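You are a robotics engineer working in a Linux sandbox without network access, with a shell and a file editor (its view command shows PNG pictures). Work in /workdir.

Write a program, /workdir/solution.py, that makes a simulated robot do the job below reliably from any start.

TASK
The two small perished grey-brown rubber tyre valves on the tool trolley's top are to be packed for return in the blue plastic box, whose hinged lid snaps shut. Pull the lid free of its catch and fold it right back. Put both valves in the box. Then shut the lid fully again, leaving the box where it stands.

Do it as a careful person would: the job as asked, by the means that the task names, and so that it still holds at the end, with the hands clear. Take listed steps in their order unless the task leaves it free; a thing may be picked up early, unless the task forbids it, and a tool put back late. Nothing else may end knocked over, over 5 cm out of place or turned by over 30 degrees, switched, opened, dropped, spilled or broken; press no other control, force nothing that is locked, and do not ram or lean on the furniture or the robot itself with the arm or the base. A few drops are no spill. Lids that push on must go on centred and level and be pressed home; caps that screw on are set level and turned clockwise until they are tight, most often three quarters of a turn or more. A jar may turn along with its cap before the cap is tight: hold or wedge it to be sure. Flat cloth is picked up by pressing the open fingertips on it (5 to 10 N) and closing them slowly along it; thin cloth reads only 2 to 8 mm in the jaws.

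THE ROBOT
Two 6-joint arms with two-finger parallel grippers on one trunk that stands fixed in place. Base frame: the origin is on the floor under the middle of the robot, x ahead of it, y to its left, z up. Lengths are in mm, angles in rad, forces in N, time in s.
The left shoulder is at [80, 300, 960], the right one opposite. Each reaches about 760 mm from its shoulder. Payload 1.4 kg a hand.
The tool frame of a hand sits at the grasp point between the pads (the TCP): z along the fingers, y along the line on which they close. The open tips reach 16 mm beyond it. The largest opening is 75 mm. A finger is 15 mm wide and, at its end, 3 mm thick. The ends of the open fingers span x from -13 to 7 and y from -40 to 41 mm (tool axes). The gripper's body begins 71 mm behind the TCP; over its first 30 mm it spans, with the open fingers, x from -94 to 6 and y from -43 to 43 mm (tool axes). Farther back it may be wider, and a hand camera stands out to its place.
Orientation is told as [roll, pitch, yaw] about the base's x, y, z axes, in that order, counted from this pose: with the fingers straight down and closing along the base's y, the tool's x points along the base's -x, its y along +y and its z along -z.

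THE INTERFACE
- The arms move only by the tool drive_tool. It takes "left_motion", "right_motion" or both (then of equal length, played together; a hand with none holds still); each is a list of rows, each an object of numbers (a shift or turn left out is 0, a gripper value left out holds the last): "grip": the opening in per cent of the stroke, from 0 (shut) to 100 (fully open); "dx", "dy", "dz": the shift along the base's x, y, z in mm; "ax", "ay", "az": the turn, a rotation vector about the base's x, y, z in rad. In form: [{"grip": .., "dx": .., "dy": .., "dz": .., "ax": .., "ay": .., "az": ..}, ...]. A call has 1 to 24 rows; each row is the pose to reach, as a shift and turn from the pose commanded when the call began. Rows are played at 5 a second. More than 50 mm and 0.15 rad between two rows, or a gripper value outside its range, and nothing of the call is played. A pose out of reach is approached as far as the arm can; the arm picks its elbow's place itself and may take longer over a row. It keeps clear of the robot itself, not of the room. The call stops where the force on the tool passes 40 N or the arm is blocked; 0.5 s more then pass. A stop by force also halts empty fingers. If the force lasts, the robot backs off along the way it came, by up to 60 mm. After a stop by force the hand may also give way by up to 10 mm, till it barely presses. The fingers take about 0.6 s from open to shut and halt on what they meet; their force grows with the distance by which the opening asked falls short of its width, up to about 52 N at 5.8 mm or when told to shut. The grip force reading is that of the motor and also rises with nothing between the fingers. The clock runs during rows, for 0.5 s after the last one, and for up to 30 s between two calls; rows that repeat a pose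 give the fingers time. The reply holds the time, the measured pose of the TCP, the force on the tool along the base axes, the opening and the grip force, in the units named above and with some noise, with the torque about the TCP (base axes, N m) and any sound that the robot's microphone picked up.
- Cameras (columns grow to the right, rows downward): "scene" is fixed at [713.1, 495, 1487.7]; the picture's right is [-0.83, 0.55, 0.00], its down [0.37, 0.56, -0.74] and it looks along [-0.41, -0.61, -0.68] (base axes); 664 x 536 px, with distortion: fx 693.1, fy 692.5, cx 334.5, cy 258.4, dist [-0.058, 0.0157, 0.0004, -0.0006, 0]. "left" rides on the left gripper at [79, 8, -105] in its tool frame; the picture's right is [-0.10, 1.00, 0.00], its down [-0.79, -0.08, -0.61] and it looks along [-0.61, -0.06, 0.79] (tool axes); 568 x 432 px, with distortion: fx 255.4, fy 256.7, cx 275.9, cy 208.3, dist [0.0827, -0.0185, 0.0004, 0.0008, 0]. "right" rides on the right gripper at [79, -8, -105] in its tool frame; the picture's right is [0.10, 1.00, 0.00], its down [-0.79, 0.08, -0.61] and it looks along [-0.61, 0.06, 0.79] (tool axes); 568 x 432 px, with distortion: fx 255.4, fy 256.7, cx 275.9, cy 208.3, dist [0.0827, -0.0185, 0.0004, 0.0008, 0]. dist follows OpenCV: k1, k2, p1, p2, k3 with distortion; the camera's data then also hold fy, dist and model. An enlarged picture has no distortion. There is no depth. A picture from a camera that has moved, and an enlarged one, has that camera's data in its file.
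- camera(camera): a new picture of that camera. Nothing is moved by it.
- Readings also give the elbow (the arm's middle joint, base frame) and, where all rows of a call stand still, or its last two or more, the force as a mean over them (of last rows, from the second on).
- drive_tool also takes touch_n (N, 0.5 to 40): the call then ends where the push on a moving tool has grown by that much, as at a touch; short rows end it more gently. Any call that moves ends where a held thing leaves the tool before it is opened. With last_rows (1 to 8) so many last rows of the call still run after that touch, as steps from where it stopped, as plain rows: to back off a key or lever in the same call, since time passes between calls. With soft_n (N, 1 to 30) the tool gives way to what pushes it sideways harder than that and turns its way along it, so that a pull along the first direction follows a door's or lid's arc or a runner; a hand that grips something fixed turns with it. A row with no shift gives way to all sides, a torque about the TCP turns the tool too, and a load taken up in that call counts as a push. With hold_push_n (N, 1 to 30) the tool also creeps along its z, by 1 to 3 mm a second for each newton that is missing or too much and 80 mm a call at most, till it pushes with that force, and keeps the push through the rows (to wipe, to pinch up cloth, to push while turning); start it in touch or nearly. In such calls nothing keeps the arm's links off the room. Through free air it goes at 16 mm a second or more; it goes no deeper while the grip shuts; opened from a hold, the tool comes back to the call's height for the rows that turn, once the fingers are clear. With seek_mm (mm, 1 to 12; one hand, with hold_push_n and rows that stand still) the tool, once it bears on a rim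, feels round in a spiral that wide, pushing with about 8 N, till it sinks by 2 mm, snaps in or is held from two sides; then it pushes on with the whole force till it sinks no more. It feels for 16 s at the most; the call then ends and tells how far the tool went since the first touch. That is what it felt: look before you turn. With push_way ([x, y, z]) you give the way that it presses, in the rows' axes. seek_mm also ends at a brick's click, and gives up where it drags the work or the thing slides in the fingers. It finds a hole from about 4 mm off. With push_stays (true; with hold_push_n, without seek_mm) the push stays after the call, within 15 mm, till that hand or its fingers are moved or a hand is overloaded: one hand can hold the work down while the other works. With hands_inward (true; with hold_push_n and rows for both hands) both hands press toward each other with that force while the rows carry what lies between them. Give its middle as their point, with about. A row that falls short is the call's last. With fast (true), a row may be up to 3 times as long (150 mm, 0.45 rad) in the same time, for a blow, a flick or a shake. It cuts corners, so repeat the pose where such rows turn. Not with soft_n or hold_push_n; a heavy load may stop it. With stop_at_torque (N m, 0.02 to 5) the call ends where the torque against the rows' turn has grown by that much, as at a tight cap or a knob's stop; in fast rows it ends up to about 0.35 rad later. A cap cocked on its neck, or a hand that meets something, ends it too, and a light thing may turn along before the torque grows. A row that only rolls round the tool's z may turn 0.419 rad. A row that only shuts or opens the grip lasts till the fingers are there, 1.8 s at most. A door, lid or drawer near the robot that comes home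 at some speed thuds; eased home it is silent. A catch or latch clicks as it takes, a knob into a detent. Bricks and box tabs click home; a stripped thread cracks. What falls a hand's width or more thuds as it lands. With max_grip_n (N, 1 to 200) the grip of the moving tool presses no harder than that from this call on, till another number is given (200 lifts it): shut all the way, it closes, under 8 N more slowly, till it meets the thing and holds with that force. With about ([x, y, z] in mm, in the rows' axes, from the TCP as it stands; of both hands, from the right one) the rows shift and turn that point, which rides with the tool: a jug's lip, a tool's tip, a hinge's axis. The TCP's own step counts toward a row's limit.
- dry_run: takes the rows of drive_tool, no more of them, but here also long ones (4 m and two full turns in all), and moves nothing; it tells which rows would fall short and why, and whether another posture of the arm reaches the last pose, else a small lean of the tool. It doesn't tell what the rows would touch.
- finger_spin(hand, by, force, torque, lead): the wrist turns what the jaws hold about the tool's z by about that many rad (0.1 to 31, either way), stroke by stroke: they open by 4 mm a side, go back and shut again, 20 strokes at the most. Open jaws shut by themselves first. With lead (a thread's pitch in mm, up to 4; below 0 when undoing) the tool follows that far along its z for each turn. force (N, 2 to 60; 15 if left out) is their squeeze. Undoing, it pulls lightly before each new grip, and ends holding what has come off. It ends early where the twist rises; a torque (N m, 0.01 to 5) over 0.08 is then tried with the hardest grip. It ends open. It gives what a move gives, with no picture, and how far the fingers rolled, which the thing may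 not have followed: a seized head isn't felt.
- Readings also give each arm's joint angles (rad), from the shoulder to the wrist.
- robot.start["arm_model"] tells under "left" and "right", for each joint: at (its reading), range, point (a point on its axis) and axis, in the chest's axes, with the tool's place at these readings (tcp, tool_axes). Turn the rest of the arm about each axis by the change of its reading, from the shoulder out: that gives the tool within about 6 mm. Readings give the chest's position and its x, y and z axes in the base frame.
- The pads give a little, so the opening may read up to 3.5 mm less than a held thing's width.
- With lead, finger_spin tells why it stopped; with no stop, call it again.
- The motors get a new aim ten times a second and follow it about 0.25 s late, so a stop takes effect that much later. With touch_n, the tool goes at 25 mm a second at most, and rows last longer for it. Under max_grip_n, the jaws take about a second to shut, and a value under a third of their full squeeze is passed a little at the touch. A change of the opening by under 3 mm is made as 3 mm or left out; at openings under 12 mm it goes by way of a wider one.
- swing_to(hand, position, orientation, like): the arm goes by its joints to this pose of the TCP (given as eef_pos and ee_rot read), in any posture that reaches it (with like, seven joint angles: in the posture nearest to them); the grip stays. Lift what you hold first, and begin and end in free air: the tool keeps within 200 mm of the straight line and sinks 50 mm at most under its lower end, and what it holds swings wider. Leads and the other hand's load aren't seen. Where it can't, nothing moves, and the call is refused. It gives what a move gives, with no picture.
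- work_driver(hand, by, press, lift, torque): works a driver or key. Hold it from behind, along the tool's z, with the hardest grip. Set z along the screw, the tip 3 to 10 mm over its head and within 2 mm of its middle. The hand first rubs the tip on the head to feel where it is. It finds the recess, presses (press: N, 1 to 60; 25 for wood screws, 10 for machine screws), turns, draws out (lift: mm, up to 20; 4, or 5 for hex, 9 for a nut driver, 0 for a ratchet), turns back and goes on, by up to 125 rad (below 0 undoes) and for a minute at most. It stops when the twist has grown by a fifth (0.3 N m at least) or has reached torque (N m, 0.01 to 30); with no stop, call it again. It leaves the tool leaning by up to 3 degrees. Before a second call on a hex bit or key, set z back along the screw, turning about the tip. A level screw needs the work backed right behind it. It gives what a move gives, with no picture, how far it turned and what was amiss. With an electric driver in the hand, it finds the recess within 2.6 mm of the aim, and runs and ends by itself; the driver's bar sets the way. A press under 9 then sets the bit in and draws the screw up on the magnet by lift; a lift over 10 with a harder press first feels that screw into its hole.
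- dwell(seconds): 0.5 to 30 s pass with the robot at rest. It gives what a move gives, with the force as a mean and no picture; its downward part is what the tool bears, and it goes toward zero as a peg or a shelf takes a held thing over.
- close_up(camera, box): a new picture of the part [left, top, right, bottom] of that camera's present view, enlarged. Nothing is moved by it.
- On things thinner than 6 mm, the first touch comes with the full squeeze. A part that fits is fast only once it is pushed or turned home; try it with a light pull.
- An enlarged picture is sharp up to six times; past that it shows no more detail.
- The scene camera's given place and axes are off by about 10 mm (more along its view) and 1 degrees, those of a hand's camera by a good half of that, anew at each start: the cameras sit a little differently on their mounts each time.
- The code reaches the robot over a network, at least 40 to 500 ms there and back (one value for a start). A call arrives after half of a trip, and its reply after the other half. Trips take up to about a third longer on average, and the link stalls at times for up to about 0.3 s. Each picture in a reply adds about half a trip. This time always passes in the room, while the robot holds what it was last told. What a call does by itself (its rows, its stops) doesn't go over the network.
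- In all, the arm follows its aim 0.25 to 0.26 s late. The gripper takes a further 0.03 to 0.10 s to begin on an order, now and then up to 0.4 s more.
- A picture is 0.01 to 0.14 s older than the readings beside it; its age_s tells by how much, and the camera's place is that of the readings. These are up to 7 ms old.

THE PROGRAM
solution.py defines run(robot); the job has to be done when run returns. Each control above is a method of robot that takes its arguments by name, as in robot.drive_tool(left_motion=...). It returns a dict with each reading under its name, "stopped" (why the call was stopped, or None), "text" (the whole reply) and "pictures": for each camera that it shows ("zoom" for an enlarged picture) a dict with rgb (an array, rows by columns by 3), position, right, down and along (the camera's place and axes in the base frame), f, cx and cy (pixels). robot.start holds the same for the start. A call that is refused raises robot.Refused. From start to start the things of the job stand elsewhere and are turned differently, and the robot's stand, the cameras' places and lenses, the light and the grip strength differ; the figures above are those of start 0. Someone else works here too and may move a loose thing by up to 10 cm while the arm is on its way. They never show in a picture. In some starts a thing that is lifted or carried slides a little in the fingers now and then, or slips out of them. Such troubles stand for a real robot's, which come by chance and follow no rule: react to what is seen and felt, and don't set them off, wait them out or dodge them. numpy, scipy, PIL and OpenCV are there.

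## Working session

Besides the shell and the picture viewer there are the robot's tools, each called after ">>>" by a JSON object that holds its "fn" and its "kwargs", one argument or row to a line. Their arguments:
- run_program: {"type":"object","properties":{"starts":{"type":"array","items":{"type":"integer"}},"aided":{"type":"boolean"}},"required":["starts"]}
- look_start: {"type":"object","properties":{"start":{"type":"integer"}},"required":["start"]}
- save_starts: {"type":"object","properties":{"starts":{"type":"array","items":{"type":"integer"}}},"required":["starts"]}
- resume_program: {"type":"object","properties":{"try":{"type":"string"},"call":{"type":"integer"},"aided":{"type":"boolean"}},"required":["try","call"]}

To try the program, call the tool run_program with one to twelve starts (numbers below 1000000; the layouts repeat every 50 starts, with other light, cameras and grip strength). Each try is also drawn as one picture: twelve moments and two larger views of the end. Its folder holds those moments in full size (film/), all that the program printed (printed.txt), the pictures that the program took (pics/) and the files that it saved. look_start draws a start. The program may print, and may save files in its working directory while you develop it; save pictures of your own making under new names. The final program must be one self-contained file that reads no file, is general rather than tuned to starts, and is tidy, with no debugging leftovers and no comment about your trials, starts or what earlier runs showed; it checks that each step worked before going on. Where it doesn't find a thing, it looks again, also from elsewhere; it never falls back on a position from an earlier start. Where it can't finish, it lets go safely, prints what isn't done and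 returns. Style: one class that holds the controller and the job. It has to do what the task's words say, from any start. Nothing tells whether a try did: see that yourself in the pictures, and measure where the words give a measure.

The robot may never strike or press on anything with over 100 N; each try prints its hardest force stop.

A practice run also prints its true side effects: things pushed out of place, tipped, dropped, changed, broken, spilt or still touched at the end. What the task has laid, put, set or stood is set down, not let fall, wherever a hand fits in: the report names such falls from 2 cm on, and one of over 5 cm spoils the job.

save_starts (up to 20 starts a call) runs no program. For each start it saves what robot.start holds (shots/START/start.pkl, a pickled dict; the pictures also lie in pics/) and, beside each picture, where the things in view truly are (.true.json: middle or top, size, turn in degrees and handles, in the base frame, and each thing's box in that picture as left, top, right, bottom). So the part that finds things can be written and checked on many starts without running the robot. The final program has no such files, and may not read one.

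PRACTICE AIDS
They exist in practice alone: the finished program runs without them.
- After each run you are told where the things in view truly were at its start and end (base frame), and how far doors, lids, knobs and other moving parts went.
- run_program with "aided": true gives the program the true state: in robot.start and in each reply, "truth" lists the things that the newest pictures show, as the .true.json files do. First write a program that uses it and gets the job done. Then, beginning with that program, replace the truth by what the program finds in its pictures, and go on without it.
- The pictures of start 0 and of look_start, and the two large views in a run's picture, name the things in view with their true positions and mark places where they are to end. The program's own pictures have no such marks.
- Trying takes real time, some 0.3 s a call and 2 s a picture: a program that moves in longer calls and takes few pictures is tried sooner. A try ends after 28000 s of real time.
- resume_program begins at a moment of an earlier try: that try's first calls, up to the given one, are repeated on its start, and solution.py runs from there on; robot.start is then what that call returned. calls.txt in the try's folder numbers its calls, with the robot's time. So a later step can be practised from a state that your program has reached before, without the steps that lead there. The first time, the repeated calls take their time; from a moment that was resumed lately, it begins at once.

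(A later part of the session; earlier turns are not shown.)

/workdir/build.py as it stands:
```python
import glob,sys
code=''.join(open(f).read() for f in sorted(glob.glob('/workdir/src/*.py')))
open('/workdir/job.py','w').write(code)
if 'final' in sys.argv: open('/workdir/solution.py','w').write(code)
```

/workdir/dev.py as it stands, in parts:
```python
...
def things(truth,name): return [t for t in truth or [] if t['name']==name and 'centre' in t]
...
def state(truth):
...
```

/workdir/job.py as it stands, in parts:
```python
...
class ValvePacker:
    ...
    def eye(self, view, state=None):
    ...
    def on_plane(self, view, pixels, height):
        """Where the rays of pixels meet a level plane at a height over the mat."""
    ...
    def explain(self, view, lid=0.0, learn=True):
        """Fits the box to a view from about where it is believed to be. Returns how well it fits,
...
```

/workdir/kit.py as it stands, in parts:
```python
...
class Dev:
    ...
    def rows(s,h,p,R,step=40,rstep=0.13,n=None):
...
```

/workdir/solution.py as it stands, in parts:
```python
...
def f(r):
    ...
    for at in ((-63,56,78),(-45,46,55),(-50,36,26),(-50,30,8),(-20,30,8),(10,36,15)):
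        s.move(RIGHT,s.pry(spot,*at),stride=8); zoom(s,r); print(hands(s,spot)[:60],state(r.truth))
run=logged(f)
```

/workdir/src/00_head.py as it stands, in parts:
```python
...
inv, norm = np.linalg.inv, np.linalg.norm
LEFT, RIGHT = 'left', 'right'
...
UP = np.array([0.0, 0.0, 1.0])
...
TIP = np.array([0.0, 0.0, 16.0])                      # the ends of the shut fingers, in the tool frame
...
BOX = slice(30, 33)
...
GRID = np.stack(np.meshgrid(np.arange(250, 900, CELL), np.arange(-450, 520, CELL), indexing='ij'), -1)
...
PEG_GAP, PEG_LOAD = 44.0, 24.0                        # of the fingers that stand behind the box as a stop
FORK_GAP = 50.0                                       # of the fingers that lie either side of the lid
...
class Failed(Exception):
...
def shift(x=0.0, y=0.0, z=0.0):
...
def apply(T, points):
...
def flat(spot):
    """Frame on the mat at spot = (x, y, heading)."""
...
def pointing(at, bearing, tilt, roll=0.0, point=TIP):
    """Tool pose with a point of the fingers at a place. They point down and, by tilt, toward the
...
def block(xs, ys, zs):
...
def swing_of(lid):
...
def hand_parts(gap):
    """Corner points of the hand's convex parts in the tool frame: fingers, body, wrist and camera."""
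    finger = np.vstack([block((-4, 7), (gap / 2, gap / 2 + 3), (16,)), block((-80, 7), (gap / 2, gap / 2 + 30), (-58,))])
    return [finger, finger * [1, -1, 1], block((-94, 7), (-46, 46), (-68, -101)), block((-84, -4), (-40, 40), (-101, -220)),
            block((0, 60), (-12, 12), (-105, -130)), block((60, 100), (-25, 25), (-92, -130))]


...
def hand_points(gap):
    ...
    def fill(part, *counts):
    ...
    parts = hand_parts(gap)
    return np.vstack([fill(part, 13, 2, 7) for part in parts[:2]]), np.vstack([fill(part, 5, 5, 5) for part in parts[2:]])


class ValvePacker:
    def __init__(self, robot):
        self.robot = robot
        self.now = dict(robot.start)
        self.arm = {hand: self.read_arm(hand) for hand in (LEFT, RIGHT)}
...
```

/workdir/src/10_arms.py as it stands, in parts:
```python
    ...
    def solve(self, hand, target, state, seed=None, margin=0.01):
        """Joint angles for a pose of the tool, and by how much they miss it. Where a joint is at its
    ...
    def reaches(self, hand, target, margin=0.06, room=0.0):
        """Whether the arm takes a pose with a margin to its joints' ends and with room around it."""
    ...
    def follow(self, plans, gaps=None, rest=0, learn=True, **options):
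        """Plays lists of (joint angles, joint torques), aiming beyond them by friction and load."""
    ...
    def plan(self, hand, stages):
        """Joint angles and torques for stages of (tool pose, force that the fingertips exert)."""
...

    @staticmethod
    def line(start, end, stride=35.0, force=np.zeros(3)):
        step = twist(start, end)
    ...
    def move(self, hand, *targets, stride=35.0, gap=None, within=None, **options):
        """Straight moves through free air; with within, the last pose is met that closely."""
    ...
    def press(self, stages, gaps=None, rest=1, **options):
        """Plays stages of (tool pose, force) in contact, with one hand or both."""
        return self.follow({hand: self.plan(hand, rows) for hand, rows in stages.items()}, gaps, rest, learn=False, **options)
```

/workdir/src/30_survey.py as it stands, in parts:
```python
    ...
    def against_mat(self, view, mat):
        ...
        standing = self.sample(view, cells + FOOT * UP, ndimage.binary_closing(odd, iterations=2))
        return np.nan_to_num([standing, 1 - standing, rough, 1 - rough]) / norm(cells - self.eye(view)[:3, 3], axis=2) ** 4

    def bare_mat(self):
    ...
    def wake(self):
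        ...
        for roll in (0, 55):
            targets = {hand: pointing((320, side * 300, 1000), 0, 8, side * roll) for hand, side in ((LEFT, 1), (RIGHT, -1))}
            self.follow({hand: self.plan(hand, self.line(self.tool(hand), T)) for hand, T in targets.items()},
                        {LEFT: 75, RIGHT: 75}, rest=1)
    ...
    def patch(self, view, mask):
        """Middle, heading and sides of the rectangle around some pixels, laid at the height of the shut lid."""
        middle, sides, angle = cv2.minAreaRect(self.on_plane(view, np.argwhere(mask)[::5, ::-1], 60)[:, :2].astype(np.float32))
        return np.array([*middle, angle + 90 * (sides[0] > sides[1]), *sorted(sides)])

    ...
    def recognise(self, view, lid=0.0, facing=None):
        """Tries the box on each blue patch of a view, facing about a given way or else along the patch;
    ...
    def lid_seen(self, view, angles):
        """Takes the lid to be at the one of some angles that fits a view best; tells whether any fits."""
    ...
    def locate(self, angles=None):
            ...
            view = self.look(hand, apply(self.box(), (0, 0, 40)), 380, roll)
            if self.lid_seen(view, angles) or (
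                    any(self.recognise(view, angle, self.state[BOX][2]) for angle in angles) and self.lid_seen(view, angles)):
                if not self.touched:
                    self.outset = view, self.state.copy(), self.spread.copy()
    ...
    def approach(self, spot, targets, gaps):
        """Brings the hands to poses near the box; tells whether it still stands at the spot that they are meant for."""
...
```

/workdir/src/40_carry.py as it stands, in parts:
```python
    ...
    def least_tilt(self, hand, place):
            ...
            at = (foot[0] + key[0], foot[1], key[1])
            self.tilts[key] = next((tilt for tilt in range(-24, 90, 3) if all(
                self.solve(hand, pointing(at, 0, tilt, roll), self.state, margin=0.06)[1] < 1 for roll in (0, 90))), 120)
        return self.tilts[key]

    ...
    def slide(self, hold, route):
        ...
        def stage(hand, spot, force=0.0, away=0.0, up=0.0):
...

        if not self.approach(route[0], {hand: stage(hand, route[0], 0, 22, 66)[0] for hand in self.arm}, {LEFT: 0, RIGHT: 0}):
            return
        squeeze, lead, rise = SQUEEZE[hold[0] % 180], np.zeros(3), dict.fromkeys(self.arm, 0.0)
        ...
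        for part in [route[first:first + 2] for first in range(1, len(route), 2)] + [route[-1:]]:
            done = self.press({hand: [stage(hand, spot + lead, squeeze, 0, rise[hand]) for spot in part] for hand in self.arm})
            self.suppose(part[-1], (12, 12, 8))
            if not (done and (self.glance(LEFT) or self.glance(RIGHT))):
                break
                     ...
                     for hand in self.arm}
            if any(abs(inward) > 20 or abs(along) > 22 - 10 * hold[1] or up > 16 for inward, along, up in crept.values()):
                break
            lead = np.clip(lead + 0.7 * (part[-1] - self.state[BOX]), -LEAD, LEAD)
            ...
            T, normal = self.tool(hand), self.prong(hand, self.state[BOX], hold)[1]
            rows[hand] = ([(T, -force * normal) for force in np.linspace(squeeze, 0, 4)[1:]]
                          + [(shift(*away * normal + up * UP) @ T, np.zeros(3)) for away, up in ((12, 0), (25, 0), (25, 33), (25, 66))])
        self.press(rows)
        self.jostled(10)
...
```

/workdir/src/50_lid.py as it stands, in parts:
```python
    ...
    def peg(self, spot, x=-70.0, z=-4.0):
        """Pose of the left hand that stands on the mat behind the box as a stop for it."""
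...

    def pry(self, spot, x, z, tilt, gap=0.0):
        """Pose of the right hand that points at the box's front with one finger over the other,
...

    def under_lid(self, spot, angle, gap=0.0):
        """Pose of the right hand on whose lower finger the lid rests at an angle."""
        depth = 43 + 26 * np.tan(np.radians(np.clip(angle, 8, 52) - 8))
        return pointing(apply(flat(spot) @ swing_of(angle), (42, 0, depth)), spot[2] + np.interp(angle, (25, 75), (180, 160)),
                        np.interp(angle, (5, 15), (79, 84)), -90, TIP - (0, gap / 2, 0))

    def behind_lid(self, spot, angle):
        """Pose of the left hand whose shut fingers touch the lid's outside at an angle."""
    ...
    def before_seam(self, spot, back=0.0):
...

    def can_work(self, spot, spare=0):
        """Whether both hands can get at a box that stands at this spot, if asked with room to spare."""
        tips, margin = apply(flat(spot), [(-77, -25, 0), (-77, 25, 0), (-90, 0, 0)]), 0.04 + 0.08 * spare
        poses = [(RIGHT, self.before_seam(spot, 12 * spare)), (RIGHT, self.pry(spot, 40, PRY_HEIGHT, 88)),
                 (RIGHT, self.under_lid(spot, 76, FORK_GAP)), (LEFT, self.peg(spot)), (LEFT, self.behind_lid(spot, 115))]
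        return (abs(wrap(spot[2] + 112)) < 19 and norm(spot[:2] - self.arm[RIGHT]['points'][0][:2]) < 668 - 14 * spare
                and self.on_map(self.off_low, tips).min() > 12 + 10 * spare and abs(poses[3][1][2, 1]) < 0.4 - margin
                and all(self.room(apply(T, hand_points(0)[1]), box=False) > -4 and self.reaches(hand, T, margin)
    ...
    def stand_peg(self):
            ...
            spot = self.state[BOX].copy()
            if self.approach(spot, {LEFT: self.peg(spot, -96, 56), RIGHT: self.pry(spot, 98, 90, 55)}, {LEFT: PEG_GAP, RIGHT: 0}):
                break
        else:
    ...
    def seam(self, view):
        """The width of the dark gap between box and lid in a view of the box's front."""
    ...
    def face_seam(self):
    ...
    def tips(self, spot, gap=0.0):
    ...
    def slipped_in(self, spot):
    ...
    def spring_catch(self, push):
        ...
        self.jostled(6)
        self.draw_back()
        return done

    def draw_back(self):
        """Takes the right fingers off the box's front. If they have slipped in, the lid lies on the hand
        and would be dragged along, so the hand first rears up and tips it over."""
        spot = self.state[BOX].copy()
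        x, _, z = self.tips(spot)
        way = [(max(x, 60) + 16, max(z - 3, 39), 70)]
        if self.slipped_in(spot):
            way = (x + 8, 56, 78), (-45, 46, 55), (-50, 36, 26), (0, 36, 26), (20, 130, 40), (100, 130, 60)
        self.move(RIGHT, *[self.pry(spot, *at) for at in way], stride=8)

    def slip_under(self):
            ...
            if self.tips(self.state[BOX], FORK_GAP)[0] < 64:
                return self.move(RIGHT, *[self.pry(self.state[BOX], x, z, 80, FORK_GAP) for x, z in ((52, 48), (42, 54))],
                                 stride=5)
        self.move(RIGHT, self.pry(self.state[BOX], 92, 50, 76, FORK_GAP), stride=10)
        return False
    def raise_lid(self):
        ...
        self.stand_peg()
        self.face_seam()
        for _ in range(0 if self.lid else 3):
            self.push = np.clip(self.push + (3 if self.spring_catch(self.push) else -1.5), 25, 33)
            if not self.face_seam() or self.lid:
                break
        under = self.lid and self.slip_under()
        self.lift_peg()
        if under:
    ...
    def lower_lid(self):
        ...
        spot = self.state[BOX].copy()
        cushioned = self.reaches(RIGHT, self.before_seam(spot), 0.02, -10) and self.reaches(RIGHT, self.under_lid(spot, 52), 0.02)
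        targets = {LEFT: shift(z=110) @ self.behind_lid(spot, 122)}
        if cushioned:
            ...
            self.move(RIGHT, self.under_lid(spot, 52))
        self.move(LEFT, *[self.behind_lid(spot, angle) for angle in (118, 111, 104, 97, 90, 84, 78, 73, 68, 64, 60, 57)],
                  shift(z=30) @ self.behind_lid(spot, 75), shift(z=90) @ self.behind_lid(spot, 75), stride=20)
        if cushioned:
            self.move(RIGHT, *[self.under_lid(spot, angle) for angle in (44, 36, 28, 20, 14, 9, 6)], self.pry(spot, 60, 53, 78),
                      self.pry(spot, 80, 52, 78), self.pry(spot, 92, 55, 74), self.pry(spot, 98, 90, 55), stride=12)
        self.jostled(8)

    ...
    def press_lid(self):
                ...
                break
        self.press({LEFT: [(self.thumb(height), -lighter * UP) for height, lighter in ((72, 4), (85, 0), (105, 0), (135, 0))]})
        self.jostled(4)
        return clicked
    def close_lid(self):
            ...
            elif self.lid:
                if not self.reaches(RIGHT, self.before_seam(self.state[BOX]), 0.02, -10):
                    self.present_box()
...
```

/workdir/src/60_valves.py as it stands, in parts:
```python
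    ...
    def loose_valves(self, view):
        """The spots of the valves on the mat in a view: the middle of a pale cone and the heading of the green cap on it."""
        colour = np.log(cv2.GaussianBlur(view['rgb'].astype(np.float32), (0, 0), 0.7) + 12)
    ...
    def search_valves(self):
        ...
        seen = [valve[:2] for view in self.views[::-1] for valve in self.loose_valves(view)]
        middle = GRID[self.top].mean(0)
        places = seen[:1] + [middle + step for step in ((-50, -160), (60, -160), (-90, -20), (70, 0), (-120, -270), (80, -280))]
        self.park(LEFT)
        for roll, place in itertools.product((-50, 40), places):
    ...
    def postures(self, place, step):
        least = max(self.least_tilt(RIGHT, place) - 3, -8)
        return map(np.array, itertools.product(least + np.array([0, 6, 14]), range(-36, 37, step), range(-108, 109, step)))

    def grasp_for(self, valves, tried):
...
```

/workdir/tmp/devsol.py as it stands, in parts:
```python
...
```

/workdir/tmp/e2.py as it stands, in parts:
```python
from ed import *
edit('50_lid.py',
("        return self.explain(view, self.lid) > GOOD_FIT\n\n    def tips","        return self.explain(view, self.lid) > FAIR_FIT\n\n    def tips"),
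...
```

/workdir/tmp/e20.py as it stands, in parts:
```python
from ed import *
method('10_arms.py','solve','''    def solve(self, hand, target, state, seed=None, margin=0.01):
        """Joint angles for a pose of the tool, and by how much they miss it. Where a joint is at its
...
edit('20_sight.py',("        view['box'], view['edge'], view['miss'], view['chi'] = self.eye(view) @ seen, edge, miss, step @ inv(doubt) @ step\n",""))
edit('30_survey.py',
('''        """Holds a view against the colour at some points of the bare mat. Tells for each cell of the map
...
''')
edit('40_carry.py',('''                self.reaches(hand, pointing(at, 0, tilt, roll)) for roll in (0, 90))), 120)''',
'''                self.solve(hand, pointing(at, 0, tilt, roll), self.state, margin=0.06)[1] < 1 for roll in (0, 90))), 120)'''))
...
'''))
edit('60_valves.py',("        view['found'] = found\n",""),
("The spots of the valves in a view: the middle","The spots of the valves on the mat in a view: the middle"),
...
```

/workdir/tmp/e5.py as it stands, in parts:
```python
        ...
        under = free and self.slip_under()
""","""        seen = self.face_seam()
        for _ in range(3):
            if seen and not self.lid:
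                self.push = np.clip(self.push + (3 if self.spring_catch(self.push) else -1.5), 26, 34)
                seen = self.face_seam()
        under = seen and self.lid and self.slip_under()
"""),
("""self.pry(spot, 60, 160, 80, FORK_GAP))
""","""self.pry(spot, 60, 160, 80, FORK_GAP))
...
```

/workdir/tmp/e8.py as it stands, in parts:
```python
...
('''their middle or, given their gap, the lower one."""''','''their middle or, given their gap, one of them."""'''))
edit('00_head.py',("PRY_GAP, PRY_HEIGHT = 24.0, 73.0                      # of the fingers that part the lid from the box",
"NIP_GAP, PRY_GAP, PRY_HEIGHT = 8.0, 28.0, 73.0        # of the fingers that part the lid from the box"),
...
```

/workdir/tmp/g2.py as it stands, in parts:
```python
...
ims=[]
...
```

>>> {"fn": "resume_program", "kwargs": {
  "try": "065_start53",
  "call": 85,
  "aided": true
}}

```text
start 53: the program ran to its end; ended at 136 s after 14 calls; force stops 0; side effects: lunch box was pushed out of place; fit trolley is still touched; lunch box lid is still touched; picture: runs/075_start53/film.png
truly, at the start (base frame, mm): lunch box lid middle [461.0, 204.0, 837.0], turned to -0.0 degrees (shut 0.0, open 105.0); perished snap-in valve middle [523.0, -100.0, 779.0], turned -133.0 degrees; perished snap-in valve middle [523.0, -149.0, 779.0], turned -172.0 degrees; leak finder bottle middle [520.0, -245.0, 865.0], turned -110.0 degrees; lunch box middle [459.0, 206.0, 791.0], turned 53.0 degrees; fire hose nozzle middle [670.0, -465.0, 975.0], turned -90.0 degrees; paste brush middle [643.0, -73.0, 778.0], turned -98.0 degrees; sockets drawer middle [488.0, 45.0, 676.0], slid to 0.0 (shut 0.0, open 349.0); spanners drawer middle [488.0, 45.0, 601.0],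 slid to 0.0 (shut 0.0, open 349.0); long tyre lever middle [740.0, 45.0, 777.0], turned -88.0 degrees
truly, at the end (base frame, mm): lunch box lid middle [482.0, 149.0, 886.0], turned to 50.8 degrees (shut 0.0, open 105.0); perished snap-in valve middle [523.0, -100.0, 779.0], turned -133.0 degrees; lunch box top [469.0, 109.0, 774.0], turned -19.0 degrees; perished snap-in valve middle [523.0, -149.0, 779.0], turned -172.0 degrees; lunch box middle [469.0, 109.0, 792.0], turned -19.0 degrees; sockets drawer middle [488.0, 45.0, 676.0], slid to 0.0 (shut 0.0, open 349.0); spanners drawer middle [488.0, 45.0, 601.0], slid to 0.0 (shut 0.0, open 349.0); paste brush middle [643.0, -73.0, 778.0], turned -98.0 degrees; long tyre lever middle [740.0, 45.0, 777.0], turned -88.0 degrees; valves drawer middle [481.0, 45.0, 510.0], slid to 0.0 (shut 0.0, open 349.0); fitting trolley middle [573.0, 45.0, 395.0], turned -90.0 degrees; leak finder bottle middle [520.0, -245.0, 865.0], turned -110.0 degrees; air tools drawer middle [471.0, 45.0, 381.0], slid to 0.0 (shut 0.0, open 349.0)
truly, parts that move: lunch box lid turns from 0 (shut) to 105 (open) degrees: -0 at the start, -0 to 64.5 on the way, 50.8 at the end; sockets drawer slides from 0 (shut) to 349 (open) mm: 0 at the start, 0 to 0 on the way, 0 at the end; spanners drawer slides from 0 (shut) to 349 (open) mm: 0 at the start, 0 to 0 on the way, 0 at the end; valves drawer slides from 0 (shut) to 349 (open) mm: 0 at the start, 0 to 0 on the way, 0 at the end; air tools drawer slides from 0 (shut) to 349 (open) mm: 0 at the start, 0 to 0 on the way, 0 at the end
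```

```bash
cd /workdir/tmp && cat ../runs/075_start53/log.txt | cut -c1-170; python g2.py $(ls ../runs/075_start53/p0*_s.pkl | tail -6 | head -4 | sed -E 's/.*p0*([0-9]+)_s.pkl/075_start53:\1/')
```

```text
R tip [-71.3 -34.5  66.2] th 87 gap 23.9 F [-0.6 -0.   0.2] | L tip [-68.  -38.3   2.1] F [-2.3 -1.5 22.2] BOX [ 468.  110. -109.] tilt [0] LID [42.1]
R tip [-60.4  -2.8  46.9] th 77 gap 23.9 F [-4.5  2.2 -7.5]  BOX [ 468.  108. -109.] tilt [0] LID [24.1]
R tip [-44.1  -0.6  43.5] th 55 gap 23.9 F [ 5.  -2.2 -1.1]  BOX [ 468.  108. -109.] tilt [0] LID [38.8]
R tip [-54.4   3.4  51.7] th 32 gap 23.9 F [ 7.3 -4.   0.2]  BOX [ 468.  108. -109.] tilt [0] LID [64.5]
R tip [-52.6   3.2  31. ] th 28 gap 23.9 F [-4.1  3.5  1.6]  BOX [ 469.  109. -109.] tilt [0] LID [63.6]
R tip [-21.9   1.7  29.4] th 22 gap 23.9 F [-10.    5.6   0. BOX [ 469.  109. -109.] tilt [0] LID [57.6]
R tip [ 9.3  2.4 40.3] th 18 gap 23.9 F [ 5.  -4.4  0. ] | L BOX [ 469.  109. -109.] tilt [0] LID [50.8]
```

View /workdir/tmp/m.png

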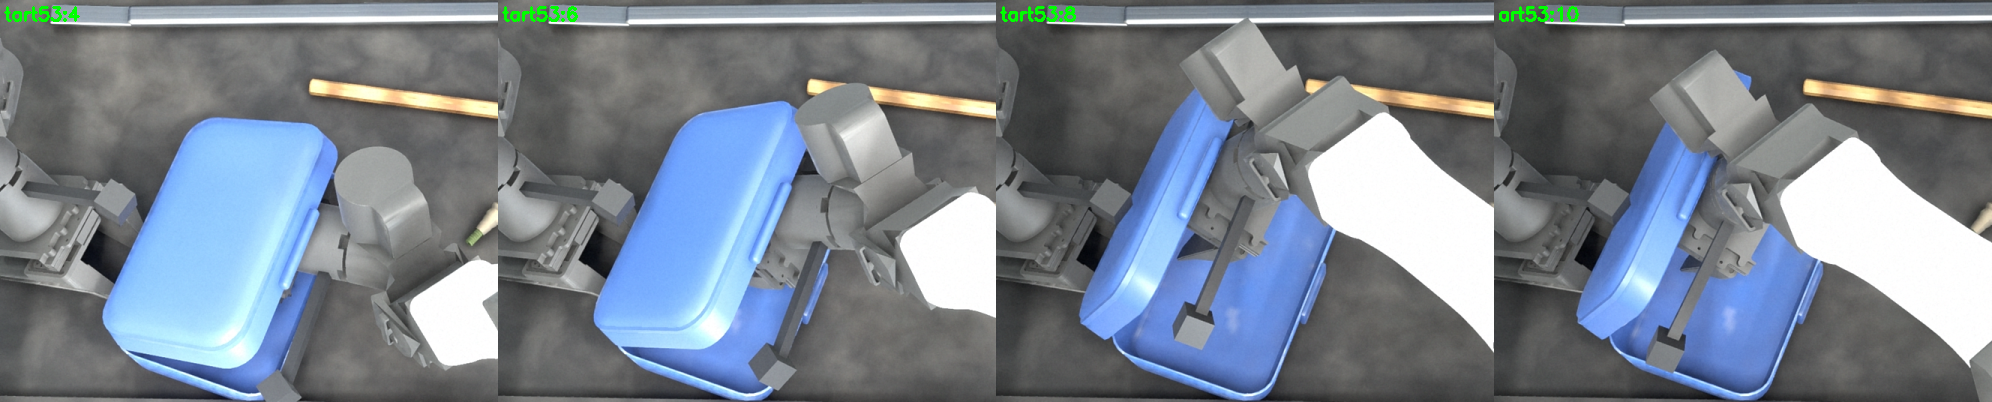

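```bash
cd /workdir && sed -i 's/for at in ((-63,56,78).*/for at in ((-63,56,78),(-45,46,55),(-45,52,15),(-88,56,15),(-20,60,25),(20,140,45),(100,130,60)):/; s/stride=8); zoom(s,r); print/stride=8); s.picture(LEFT); print/' solution.py
```

```text
(no output)
```

>>> {"fn": "resume_program", "kwargs": {
  "try": "065_start53",
  "call": 85,
  "aided": true
}}

```text
start 53: the program ran to its end; ended at 142 s after 16 calls; force stops 0; side effects: lunch box was pushed out of place; fit trolley is still touched; lunch box lid is still touched; picture: runs/076_start53/film.png
truly, at the start (base frame, mm): lunch box lid middle [461.0, 204.0, 837.0], turned to -0.0 degrees (shut 0.0, open 105.0); perished snap-in valve middle [523.0, -100.0, 779.0], turned -133.0 degrees; perished snap-in valve middle [523.0, -149.0, 779.0], turned -172.0 degrees; leak finder bottle middle [520.0, -245.0, 865.0], turned -110.0 degrees; lunch box middle [459.0, 206.0, 791.0], turned 53.0 degrees; fire hose nozzle middle [670.0, -465.0, 975.0], turned -90.0 degrees; paste brush middle [643.0, -73.0, 778.0], turned -98.0 degrees; sockets drawer middle [488.0, 45.0, 676.0], slid to 0.0 (shut 0.0, open 349.0); spanners drawer middle [488.0, 45.0, 601.0], slid to 0.0 (shut 0.0, open 349.0); long tyre lever middle [740.0, 45.0, 777.0], turned -88.0 degrees
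truly, at the end (base frame, mm): lunch box lid middle [499.0, -41.0, 921.0], turned to 90.7 degrees (shut 0.0, open 105.0); lunch box top [425.0, -51.0, 793.0], turned -94.0 degrees; lunch box middle [422.0, -49.0, 811.0], turned -94.0 degrees; sockets drawer middle [488.0, 45.0, 676.0], slid to 0.0 (shut 0.0, open 349.0); spanners drawer middle [488.0, 45.0, 601.0], slid to 0.0 (shut 0.0, open 349.0); paste brush middle [643.0, -73.0, 778.0], turned -98.0 degrees; leak finder bottle middle [520.0, -245.0, 865.0], turned -110.0 degrees; long tyre lever middle [740.0, 45.0, 777.0], turned -88.0 degrees; valves drawer middle [481.0, 45.0, 510.0], slid to 0.0 (shut 0.0, open 349.0); fitting trolley middle [573.0, 45.0, 395.0], turned -90.0 degrees; air tools drawer middle [471.0, 45.0, 381.0], slid to 0.0 (shut 0.0, open 349.0)
truly, parts that move: lunch box lid turns from 0 (shut) to 105 (open) degrees: -0 at the start, -0 to 98.4 on the way, 90.7 at the end; sockets drawer slides from 0 (shut) to 349 (open) mm: 0 at the start, 0 to 0 on the way, 0 at the end; spanners drawer slides from 0 (shut) to 349 (open) mm: 0 at the start, 0 to 0 on the way, 0 at the end; valves drawer slides from 0 (shut) to 349 (open) mm: 0 at the start, 0 to 0 on the way, 0 at the end; air tools drawer slides from 0 (shut) to 349 (open) mm: 0 at the start, 0 to 0 on the way, 0 at the end
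```

```bash
cd /workdir/tmp && cat ../runs/076_start53/log.txt | cut -c1-170
```

```text
R tip [-71.3 -34.5  66.2] th 87 gap 23.9 F [-0.6 -0.   0.2] | L tip [-68.  -38.3   2.1] F [-2.3 -1.5 22.2] BOX [ 468.  110. -109.] tilt [0] LID [42.1]
R tip [-60.1  -3.6  45.8] th 77 gap 23.9 F [-0.4 -0.6 -4.8]  BOX [ 469.  108. -109.] tilt [0] LID [23.4]
R tip [-44.9  -0.1  43.3] th 55 gap 23.9 F [ 1.3 -1.1 -2.7]  BOX [ 469.  108. -109.] tilt [0] LID [39.0]
R tip [-47.2   2.2  53.2] th 28 gap 23.9 F [-3.3  2.3 -1.4]  BOX [ 469.  108. -109.] tilt [0] LID [65.1]
R tip [-74.9   6.8  53.4] th 34 gap 23.6 F [19.3 -7.1  2.8]  BOX [ 473.  109. -105.] tilt [1] LID [68.3]
R tip [-20.5   3.   71.5] th 26 gap 23.9 F [-7.6  4.4 -0.3]  BOX [ 467.   77. -121.] tilt [0] LID [76.2]
R tip [ 24.1  -1.8 131.9] th 44 gap 23.9 F [-4.8  3.7 -3.2]  BOX [ 457.   38. -130.] tilt [28] LID [98.4]
R tip [102.3  -2.5 127.6] th 59 gap 23.9 F [-3.   3.3 -1.2]  BOX [422. -49. 176.] tilt [12] LID [90.7]
```

```bash
cd /workdir/tmp && cat > e3.py <<'EOF'
from ed import *
method('50_lid.py','draw_back','''    def draw_back(self):
        """Takes the right fingers off the box's front, or out from under the lid if they have slipped in."""
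        spot = self.state[BOX].copy()
        x, _, z = self.tips(spot)
        way = [(max(x, 60) + 16, max(z - 3, 39), 70)]
        if self.slipped_in(spot):
            way = (x, 64, 82), (60, 62, 80), (84, 60, 78)
        self.move(RIGHT, *[self.pry(spot, *at) for at in way], stride=8)
''')
edit('00_head.py',
("""    finger = np.vstack([block((-4, 7), (gap / 2, gap / 2 + 3), (16,)), block((-80, 7), (gap / 2, gap / 2 + 30), (-58,))])
    return [finger, finger * [1, -1, 1], block((-94, 7), (-46, 46), (-68, -101)), block((-84, -4), (-40, 40), (-101, -220)),
""","""    finger = np.vstack([block((-4, 7), (0, 3), (16,)), block((-80, 7), (0, 30), (-58,))]) + (0, gap / 2, 0)
    return [finger, finger * [1, -1, 1],
            block((-94, 7), (-46, 46), (-68, -101)), block((-84, -4), (-40, 40), (-101, -220)),
"""),
("""    return np.vstack([fill(part, 13, 2, 7) for part in parts[:2]]), np.vstack([fill(part, 5, 5, 5) for part in parts[2:]])
""","""    return (np.vstack([fill(part, 13, 2, 7) for part in parts[:2]]),
            np.vstack([fill(part, 5, 5, 5) for part in parts[2:]]))
"""),
("class ValvePacker:\n","class ValvePacker:\n    \"\"\"The control of both arms, what their cameras have shown so far, and the steps of the job.\"\"\"\n\n"))
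edit('10_arms.py',
("""        return self.follow({hand: self.plan(hand, rows) for hand, rows in stages.items()}, gaps, rest, learn=False, **options)
""","""        plans = {hand: self.plan(hand, rows) for hand, rows in stages.items()}
        return self.follow(plans, gaps, rest, learn=False, **options)
"""))
edit('30_survey.py',
("""        return np.nan_to_num([standing, 1 - standing, rough, 1 - rough]) / norm(cells - self.eye(view)[:3, 3], axis=2) ** 4
""","""        distance = norm(cells - self.eye(view)[:3, 3], axis=2)
        return np.nan_to_num([standing, 1 - standing, rough, 1 - rough]) / distance ** 4
"""),
("""            targets = {hand: pointing((320, side * 300, 1000), 0, 8, side * roll) for hand, side in ((LEFT, 1), (RIGHT, -1))}
""","""            targets = {LEFT: pointing((320, 300, 1000), 0, 8, roll), RIGHT: pointing((320, -300, 1000), 0, 8, -roll)}
"""),
("""        middle, sides, angle = cv2.minAreaRect(self.on_plane(view, np.argwhere(mask)[::5, ::-1], 60)[:, :2].astype(np.float32))
""","""        places = self.on_plane(view, np.argwhere(mask)[::5, ::-1], 60)
        middle, sides, angle = cv2.minAreaRect(places[:, :2].astype(np.float32))
"""),
("""            if self.lid_seen(view, angles) or (
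                    any(self.recognise(view, angle, self.state[BOX][2]) for angle in angles) and self.lid_seen(view, angles)):
""","""            elsewhere = (self.recognise(view, angle, self.state[BOX][2]) for angle in angles)
            if self.lid_seen(view, angles) or (any(elsewhere) and self.lid_seen(view, angles)):
"""))
edit('40_carry.py',
("""            self.tilts[key] = next((tilt for tilt in range(-24, 90, 3) if all(
                self.solve(hand, pointing(at, 0, tilt, roll), self.state, margin=0.06)[1] < 1 for roll in (0, 90))), 120)
""","""            possible = (tilt for tilt in range(-24, 90, 3) if all(
                self.solve(hand, pointing(at, 0, tilt, roll), self.state, margin=0.06)[1] < 1 for roll in (0, 90)))
            self.tilts[key] = next(possible, 120)
"""),
("""        if not self.approach(route[0], {hand: stage(hand, route[0], 0, 22, 66)[0] for hand in self.arm}, {LEFT: 0, RIGHT: 0}):
""","""        hovering = {hand: stage(hand, route[0], 0, 22, 66)[0] for hand in self.arm}
        if not self.approach(route[0], hovering, {LEFT: 0, RIGHT: 0}):
"""),
("""            done = self.press({hand: [stage(hand, spot + lead, squeeze, 0, rise[hand]) for spot in part] for hand in self.arm})
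""","""            done = self.press({hand: [stage(hand, spot + lead, squeeze, 0, rise[hand]) for spot in part]
                               for hand in self.arm})
"""),
("""            if any(abs(inward) > 20 or abs(along) > 22 - 10 * hold[1] or up > 16 for inward, along, up in crept.values()):
""","""            if any(abs(out) > 20 or abs(along) > 22 - 10 * hold[1] or up > 16 for out, along, up in crept.values()):
"""),
("""            rows[hand] = ([(T, -force * normal) for force in np.linspace(squeeze, 0, 4)[1:]]
                          + [(shift(*away * normal + up * UP) @ T, np.zeros(3)) for away, up in ((12, 0), (25, 0), (25, 33), (25, 66))])
""","""            rows[hand] = [(T, -force * normal) for force in np.linspace(squeeze, 0, 4)[1:]]
            for away, up in (12, 0), (25, 0), (25, 33), (25, 66):
                rows[hand].append((shift(*away * normal + up * UP) @ T, np.zeros(3)))
"""))
edit('50_lid.py',
("    def pry(self, spot,","    @staticmethod\n    def pry(spot,"),
("    def under_lid(self, spot,","    @staticmethod\n    def under_lid(spot,"),
("""        return pointing(apply(flat(spot) @ swing_of(angle), (42, 0, depth)), spot[2] + np.interp(angle, (25, 75), (180, 160)),
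                        np.interp(angle, (5, 15), (79, 84)), -90, TIP - (0, gap / 2, 0))
""","""        bearing, tilt = spot[2] + np.interp(angle, (25, 75), (180, 160)), np.interp(angle, (5, 15), (79, 84))
        return pointing(apply(flat(spot) @ swing_of(angle), (42, 0, depth)), bearing, tilt, -90, TIP - (0, gap / 2, 0))
"""),
("""                 (RIGHT, self.under_lid(spot, 76, FORK_GAP)), (LEFT, self.peg(spot)), (LEFT, self.behind_lid(spot, 115))]
""","""                 (RIGHT, self.under_lid(spot, 76, FORK_GAP)), (LEFT, peg), (LEFT, self.behind_lid(spot, 115))]
"""),
("        poses = [(RIGHT, self.before_seam(spot, 12 * spare))","        peg = self.peg(spot)\n        poses = [(RIGHT, self.before_seam(spot, 12 * spare))"),
("abs(poses[3][1][2, 1])","abs(peg[2, 1])"),
("""            if self.approach(spot, {LEFT: self.peg(spot, -96, 56), RIGHT: self.pry(spot, 98, 90, 55)}, {LEFT: PEG_GAP, RIGHT: 0}):
""","""            hovering = {LEFT: self.peg(spot, -96, 56), RIGHT: self.pry(spot, 98, 90, 55)}
            if self.approach(spot, hovering, {LEFT: PEG_GAP, RIGHT: 0}):
"""),
("""                return self.move(RIGHT, *[self.pry(self.state[BOX], x, z, 80, FORK_GAP) for x, z in ((52, 48), (42, 54))],
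                                 stride=5)
""","""                deeper = [self.pry(self.state[BOX], x, z, 80, FORK_GAP) for x, z in ((52, 48), (42, 54))]
                return self.move(RIGHT, *deeper, stride=5)
"""),
("""        cushioned = self.reaches(RIGHT, self.before_seam(spot), 0.02, -10) and self.reaches(RIGHT, self.under_lid(spot, 52), 0.02)
""","""        cushioned = self.reaches_seam() and self.reaches(RIGHT, self.under_lid(spot, 52), 0.02)
"""),
("                if not self.reaches(RIGHT, self.before_seam(self.state[BOX]), 0.02, -10):","                if not self.reaches_seam():"),
("    def can_work(self","    def reaches_seam(self):\n        return self.reaches(RIGHT, self.before_seam(self.state[BOX]), 0.02, -10)\n\n    def can_work(self"),
("""        self.move(LEFT, *[self.behind_lid(spot, angle) for angle in (118, 111, 104, 97, 90, 84, 78, 73, 68, 64, 60, 57)],
                  shift(z=30) @ self.behind_lid(spot, 75), shift(z=90) @ self.behind_lid(spot, 75), stride=20)
        if cushioned:
            self.move(RIGHT, *[self.under_lid(spot, angle) for angle in (44, 36, 28, 20, 14, 9, 6)], self.pry(spot, 60, 53, 78),
                      self.pry(spot, 80, 52, 78), self.pry(spot, 92, 55, 74), self.pry(spot, 98, 90, 55), stride=12)
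""","""        tipping = [self.behind_lid(spot, angle) for angle in (118, 111, 104, 97, 90, 84, 78, 73, 68, 64, 60, 57)]
        self.move(LEFT, *tipping, *[shift(z=up) @ self.behind_lid(spot, 75) for up in (30, 90)], stride=20)
        if cushioned:
            sinking = [self.under_lid(spot, angle) for angle in (44, 36, 28, 20, 14, 9, 6)]
            leaving = [self.pry(spot, *at) for at in ((60, 53, 78), (80, 52, 78), (92, 55, 74), (98, 90, 55))]
            self.move(RIGHT, *sinking, *leaving, stride=12)
"""),
("""        self.press({LEFT: [(self.thumb(height), -lighter * UP) for height, lighter in ((72, 4), (85, 0), (105, 0), (135, 0))]})
""","""        self.press({LEFT: [(self.thumb(z), -lighter * UP) for z, lighter in ((72, 4), (85, 0), (105, 0), (135, 0))]})
"""),
("""        self.face_seam()
        for _ in range(0 if self.lid else 3):
            self.push = np.clip(self.push + (3 if self.spring_catch(self.push) else -1.5), 25, 33)
            if not self.face_seam() or self.lid:
                break
        under = self.lid and self.slip_under()
""","""        seen = self.face_seam()
        for _ in range(3):
            if self.lid or not seen:
                break
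            self.push = np.clip(self.push + (3 if self.spring_catch(self.push) else -1.5), 25, 33)
            seen = self.face_seam()
        under = seen and self.lid and self.slip_under()
"""))
edit('60_valves.py',
('''        """The spots of the valves on the mat in a view: the middle of a pale cone and the heading of the green cap on it."""''',
 '''        """The spots of the valves on the mat in a view: the middle of a pale cone and the heading of its green cap."""'''),
("""        middle = GRID[self.top].mean(0)
        places = seen[:1] + [middle + step for step in ((-50, -160), (60, -160), (-90, -20), (70, 0), (-120, -270), (80, -280))]
""","""        around = [(-50, -160), (60, -160), (-90, -20), (70, 0), (-120, -270), (80, -280)]
        places = [*seen[:1], *(GRID[self.top].mean(0) + around)]
"""),
("""        return map(np.array, itertools.product(least + np.array([0, 6, 14]), range(-36, 37, step), range(-108, 109, step)))
""","""        return block((least, least + 6, least + 14), range(-36, 37, step), range(-108, 109, step))
"""))
EOF
python e3.py; cd ..; python build.py; python tmp/lint.py; cd tmp; cat > k5.py <<'EOF'
from r3 import *
import re
for run in sorted(glob.glob('../runs/065_*')+glob.glob('../runs/070_*')):
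    b=os.path.basename(run); out=[]
    for n in re.findall(r'\[(\d+) t\d+\] face_seam',open(run+'/log.txt').read()):
        s,v,now=get('%s:%s'%(b,n),'%s/st_%s.pkl'%(b,n)); out.append('%.2f/%.1f(%.1f)'%(s.explain(v,s.lid,learn=False),s.seam(v),things(now['truth'],'lunch box lid')[0]['now']))
    print(b,*out)
EOF
python k5.py
```

```text
1502 lines
065_start51 0.99/1.8(-0.0) 0.97/7.8(2.6) 0.99/1.8(-0.0)
065_start53 0.99/1.5(-0.0) 0.37/0.0(28.7)
065_start54 0.93/1.5(-0.0) 0.99/7.8(2.6) 0.99/1.5(-0.0)
065_start56 0.99/1.8(-0.0) 0.99/7.2(2.5) 0.97/1.9(-0.0)
065_start58 0.99/1.5(-0.0) 0.99/1.2(-0.0) 0.97/7.5(2.6) 0.99/1.5(-0.0)
065_start69 0.98/1.8(-0.0) 0.97/8.0(2.6) 0.99/1.8(-0.0)
070_start100 1.00/1.8(-0.0) 0.98/7.5(2.6) 0.98/1.8(-0.0)
070_start53 0.99/1.5(-0.0) 0.98/7.5(2.6) 0.99/1.5(-0.0)
070_start64 0.99/1.8(-0.0) 0.99/8.0(2.6) 0.98/1.9(-0.0)
070_start65 0.99/1.8(-0.0) 0.98/7.6(2.6) 0.99/7.8(2.6) 0.99/7.8(2.6) 0.99/1.8(-0.0)
070_start67 0.97/1.5(-0.0) 0.96/7.5(2.6) 0.98/1.5(-0.0)
070_start68 0.98/1.8(-0.0) 0.98/8.0(2.6) 0.98/1.9(-0.0)
070_start69 0.99/1.8(-0.0) 0.97/7.8(2.6) 0.99/1.8(-0.0)
070_start70 1.00/1.5(-0.0) 0.99/7.5(2.6) 0.99/1.2(-0.0)
070_start71 0.98/1.6(-0.0) 0.97/7.8(2.6) 0.98/1.8(-0.0)
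070_start72 0.98/1.8(-0.0) 0.95/7.5(2.6) 0.98/1.5(-0.0)
070_start73 0.98/1.6(-0.0) 0.99/7.6(2.6) 0.99/1.8(-0.0)
070_start78 0.86/1.8(-0.0) 0.98/7.9(2.6) 0.96/1.8(-0.0)
```

```bash
cd /workdir && python build.py && cp tmp/devsol.py solution.py
```

```text
(no output)
```

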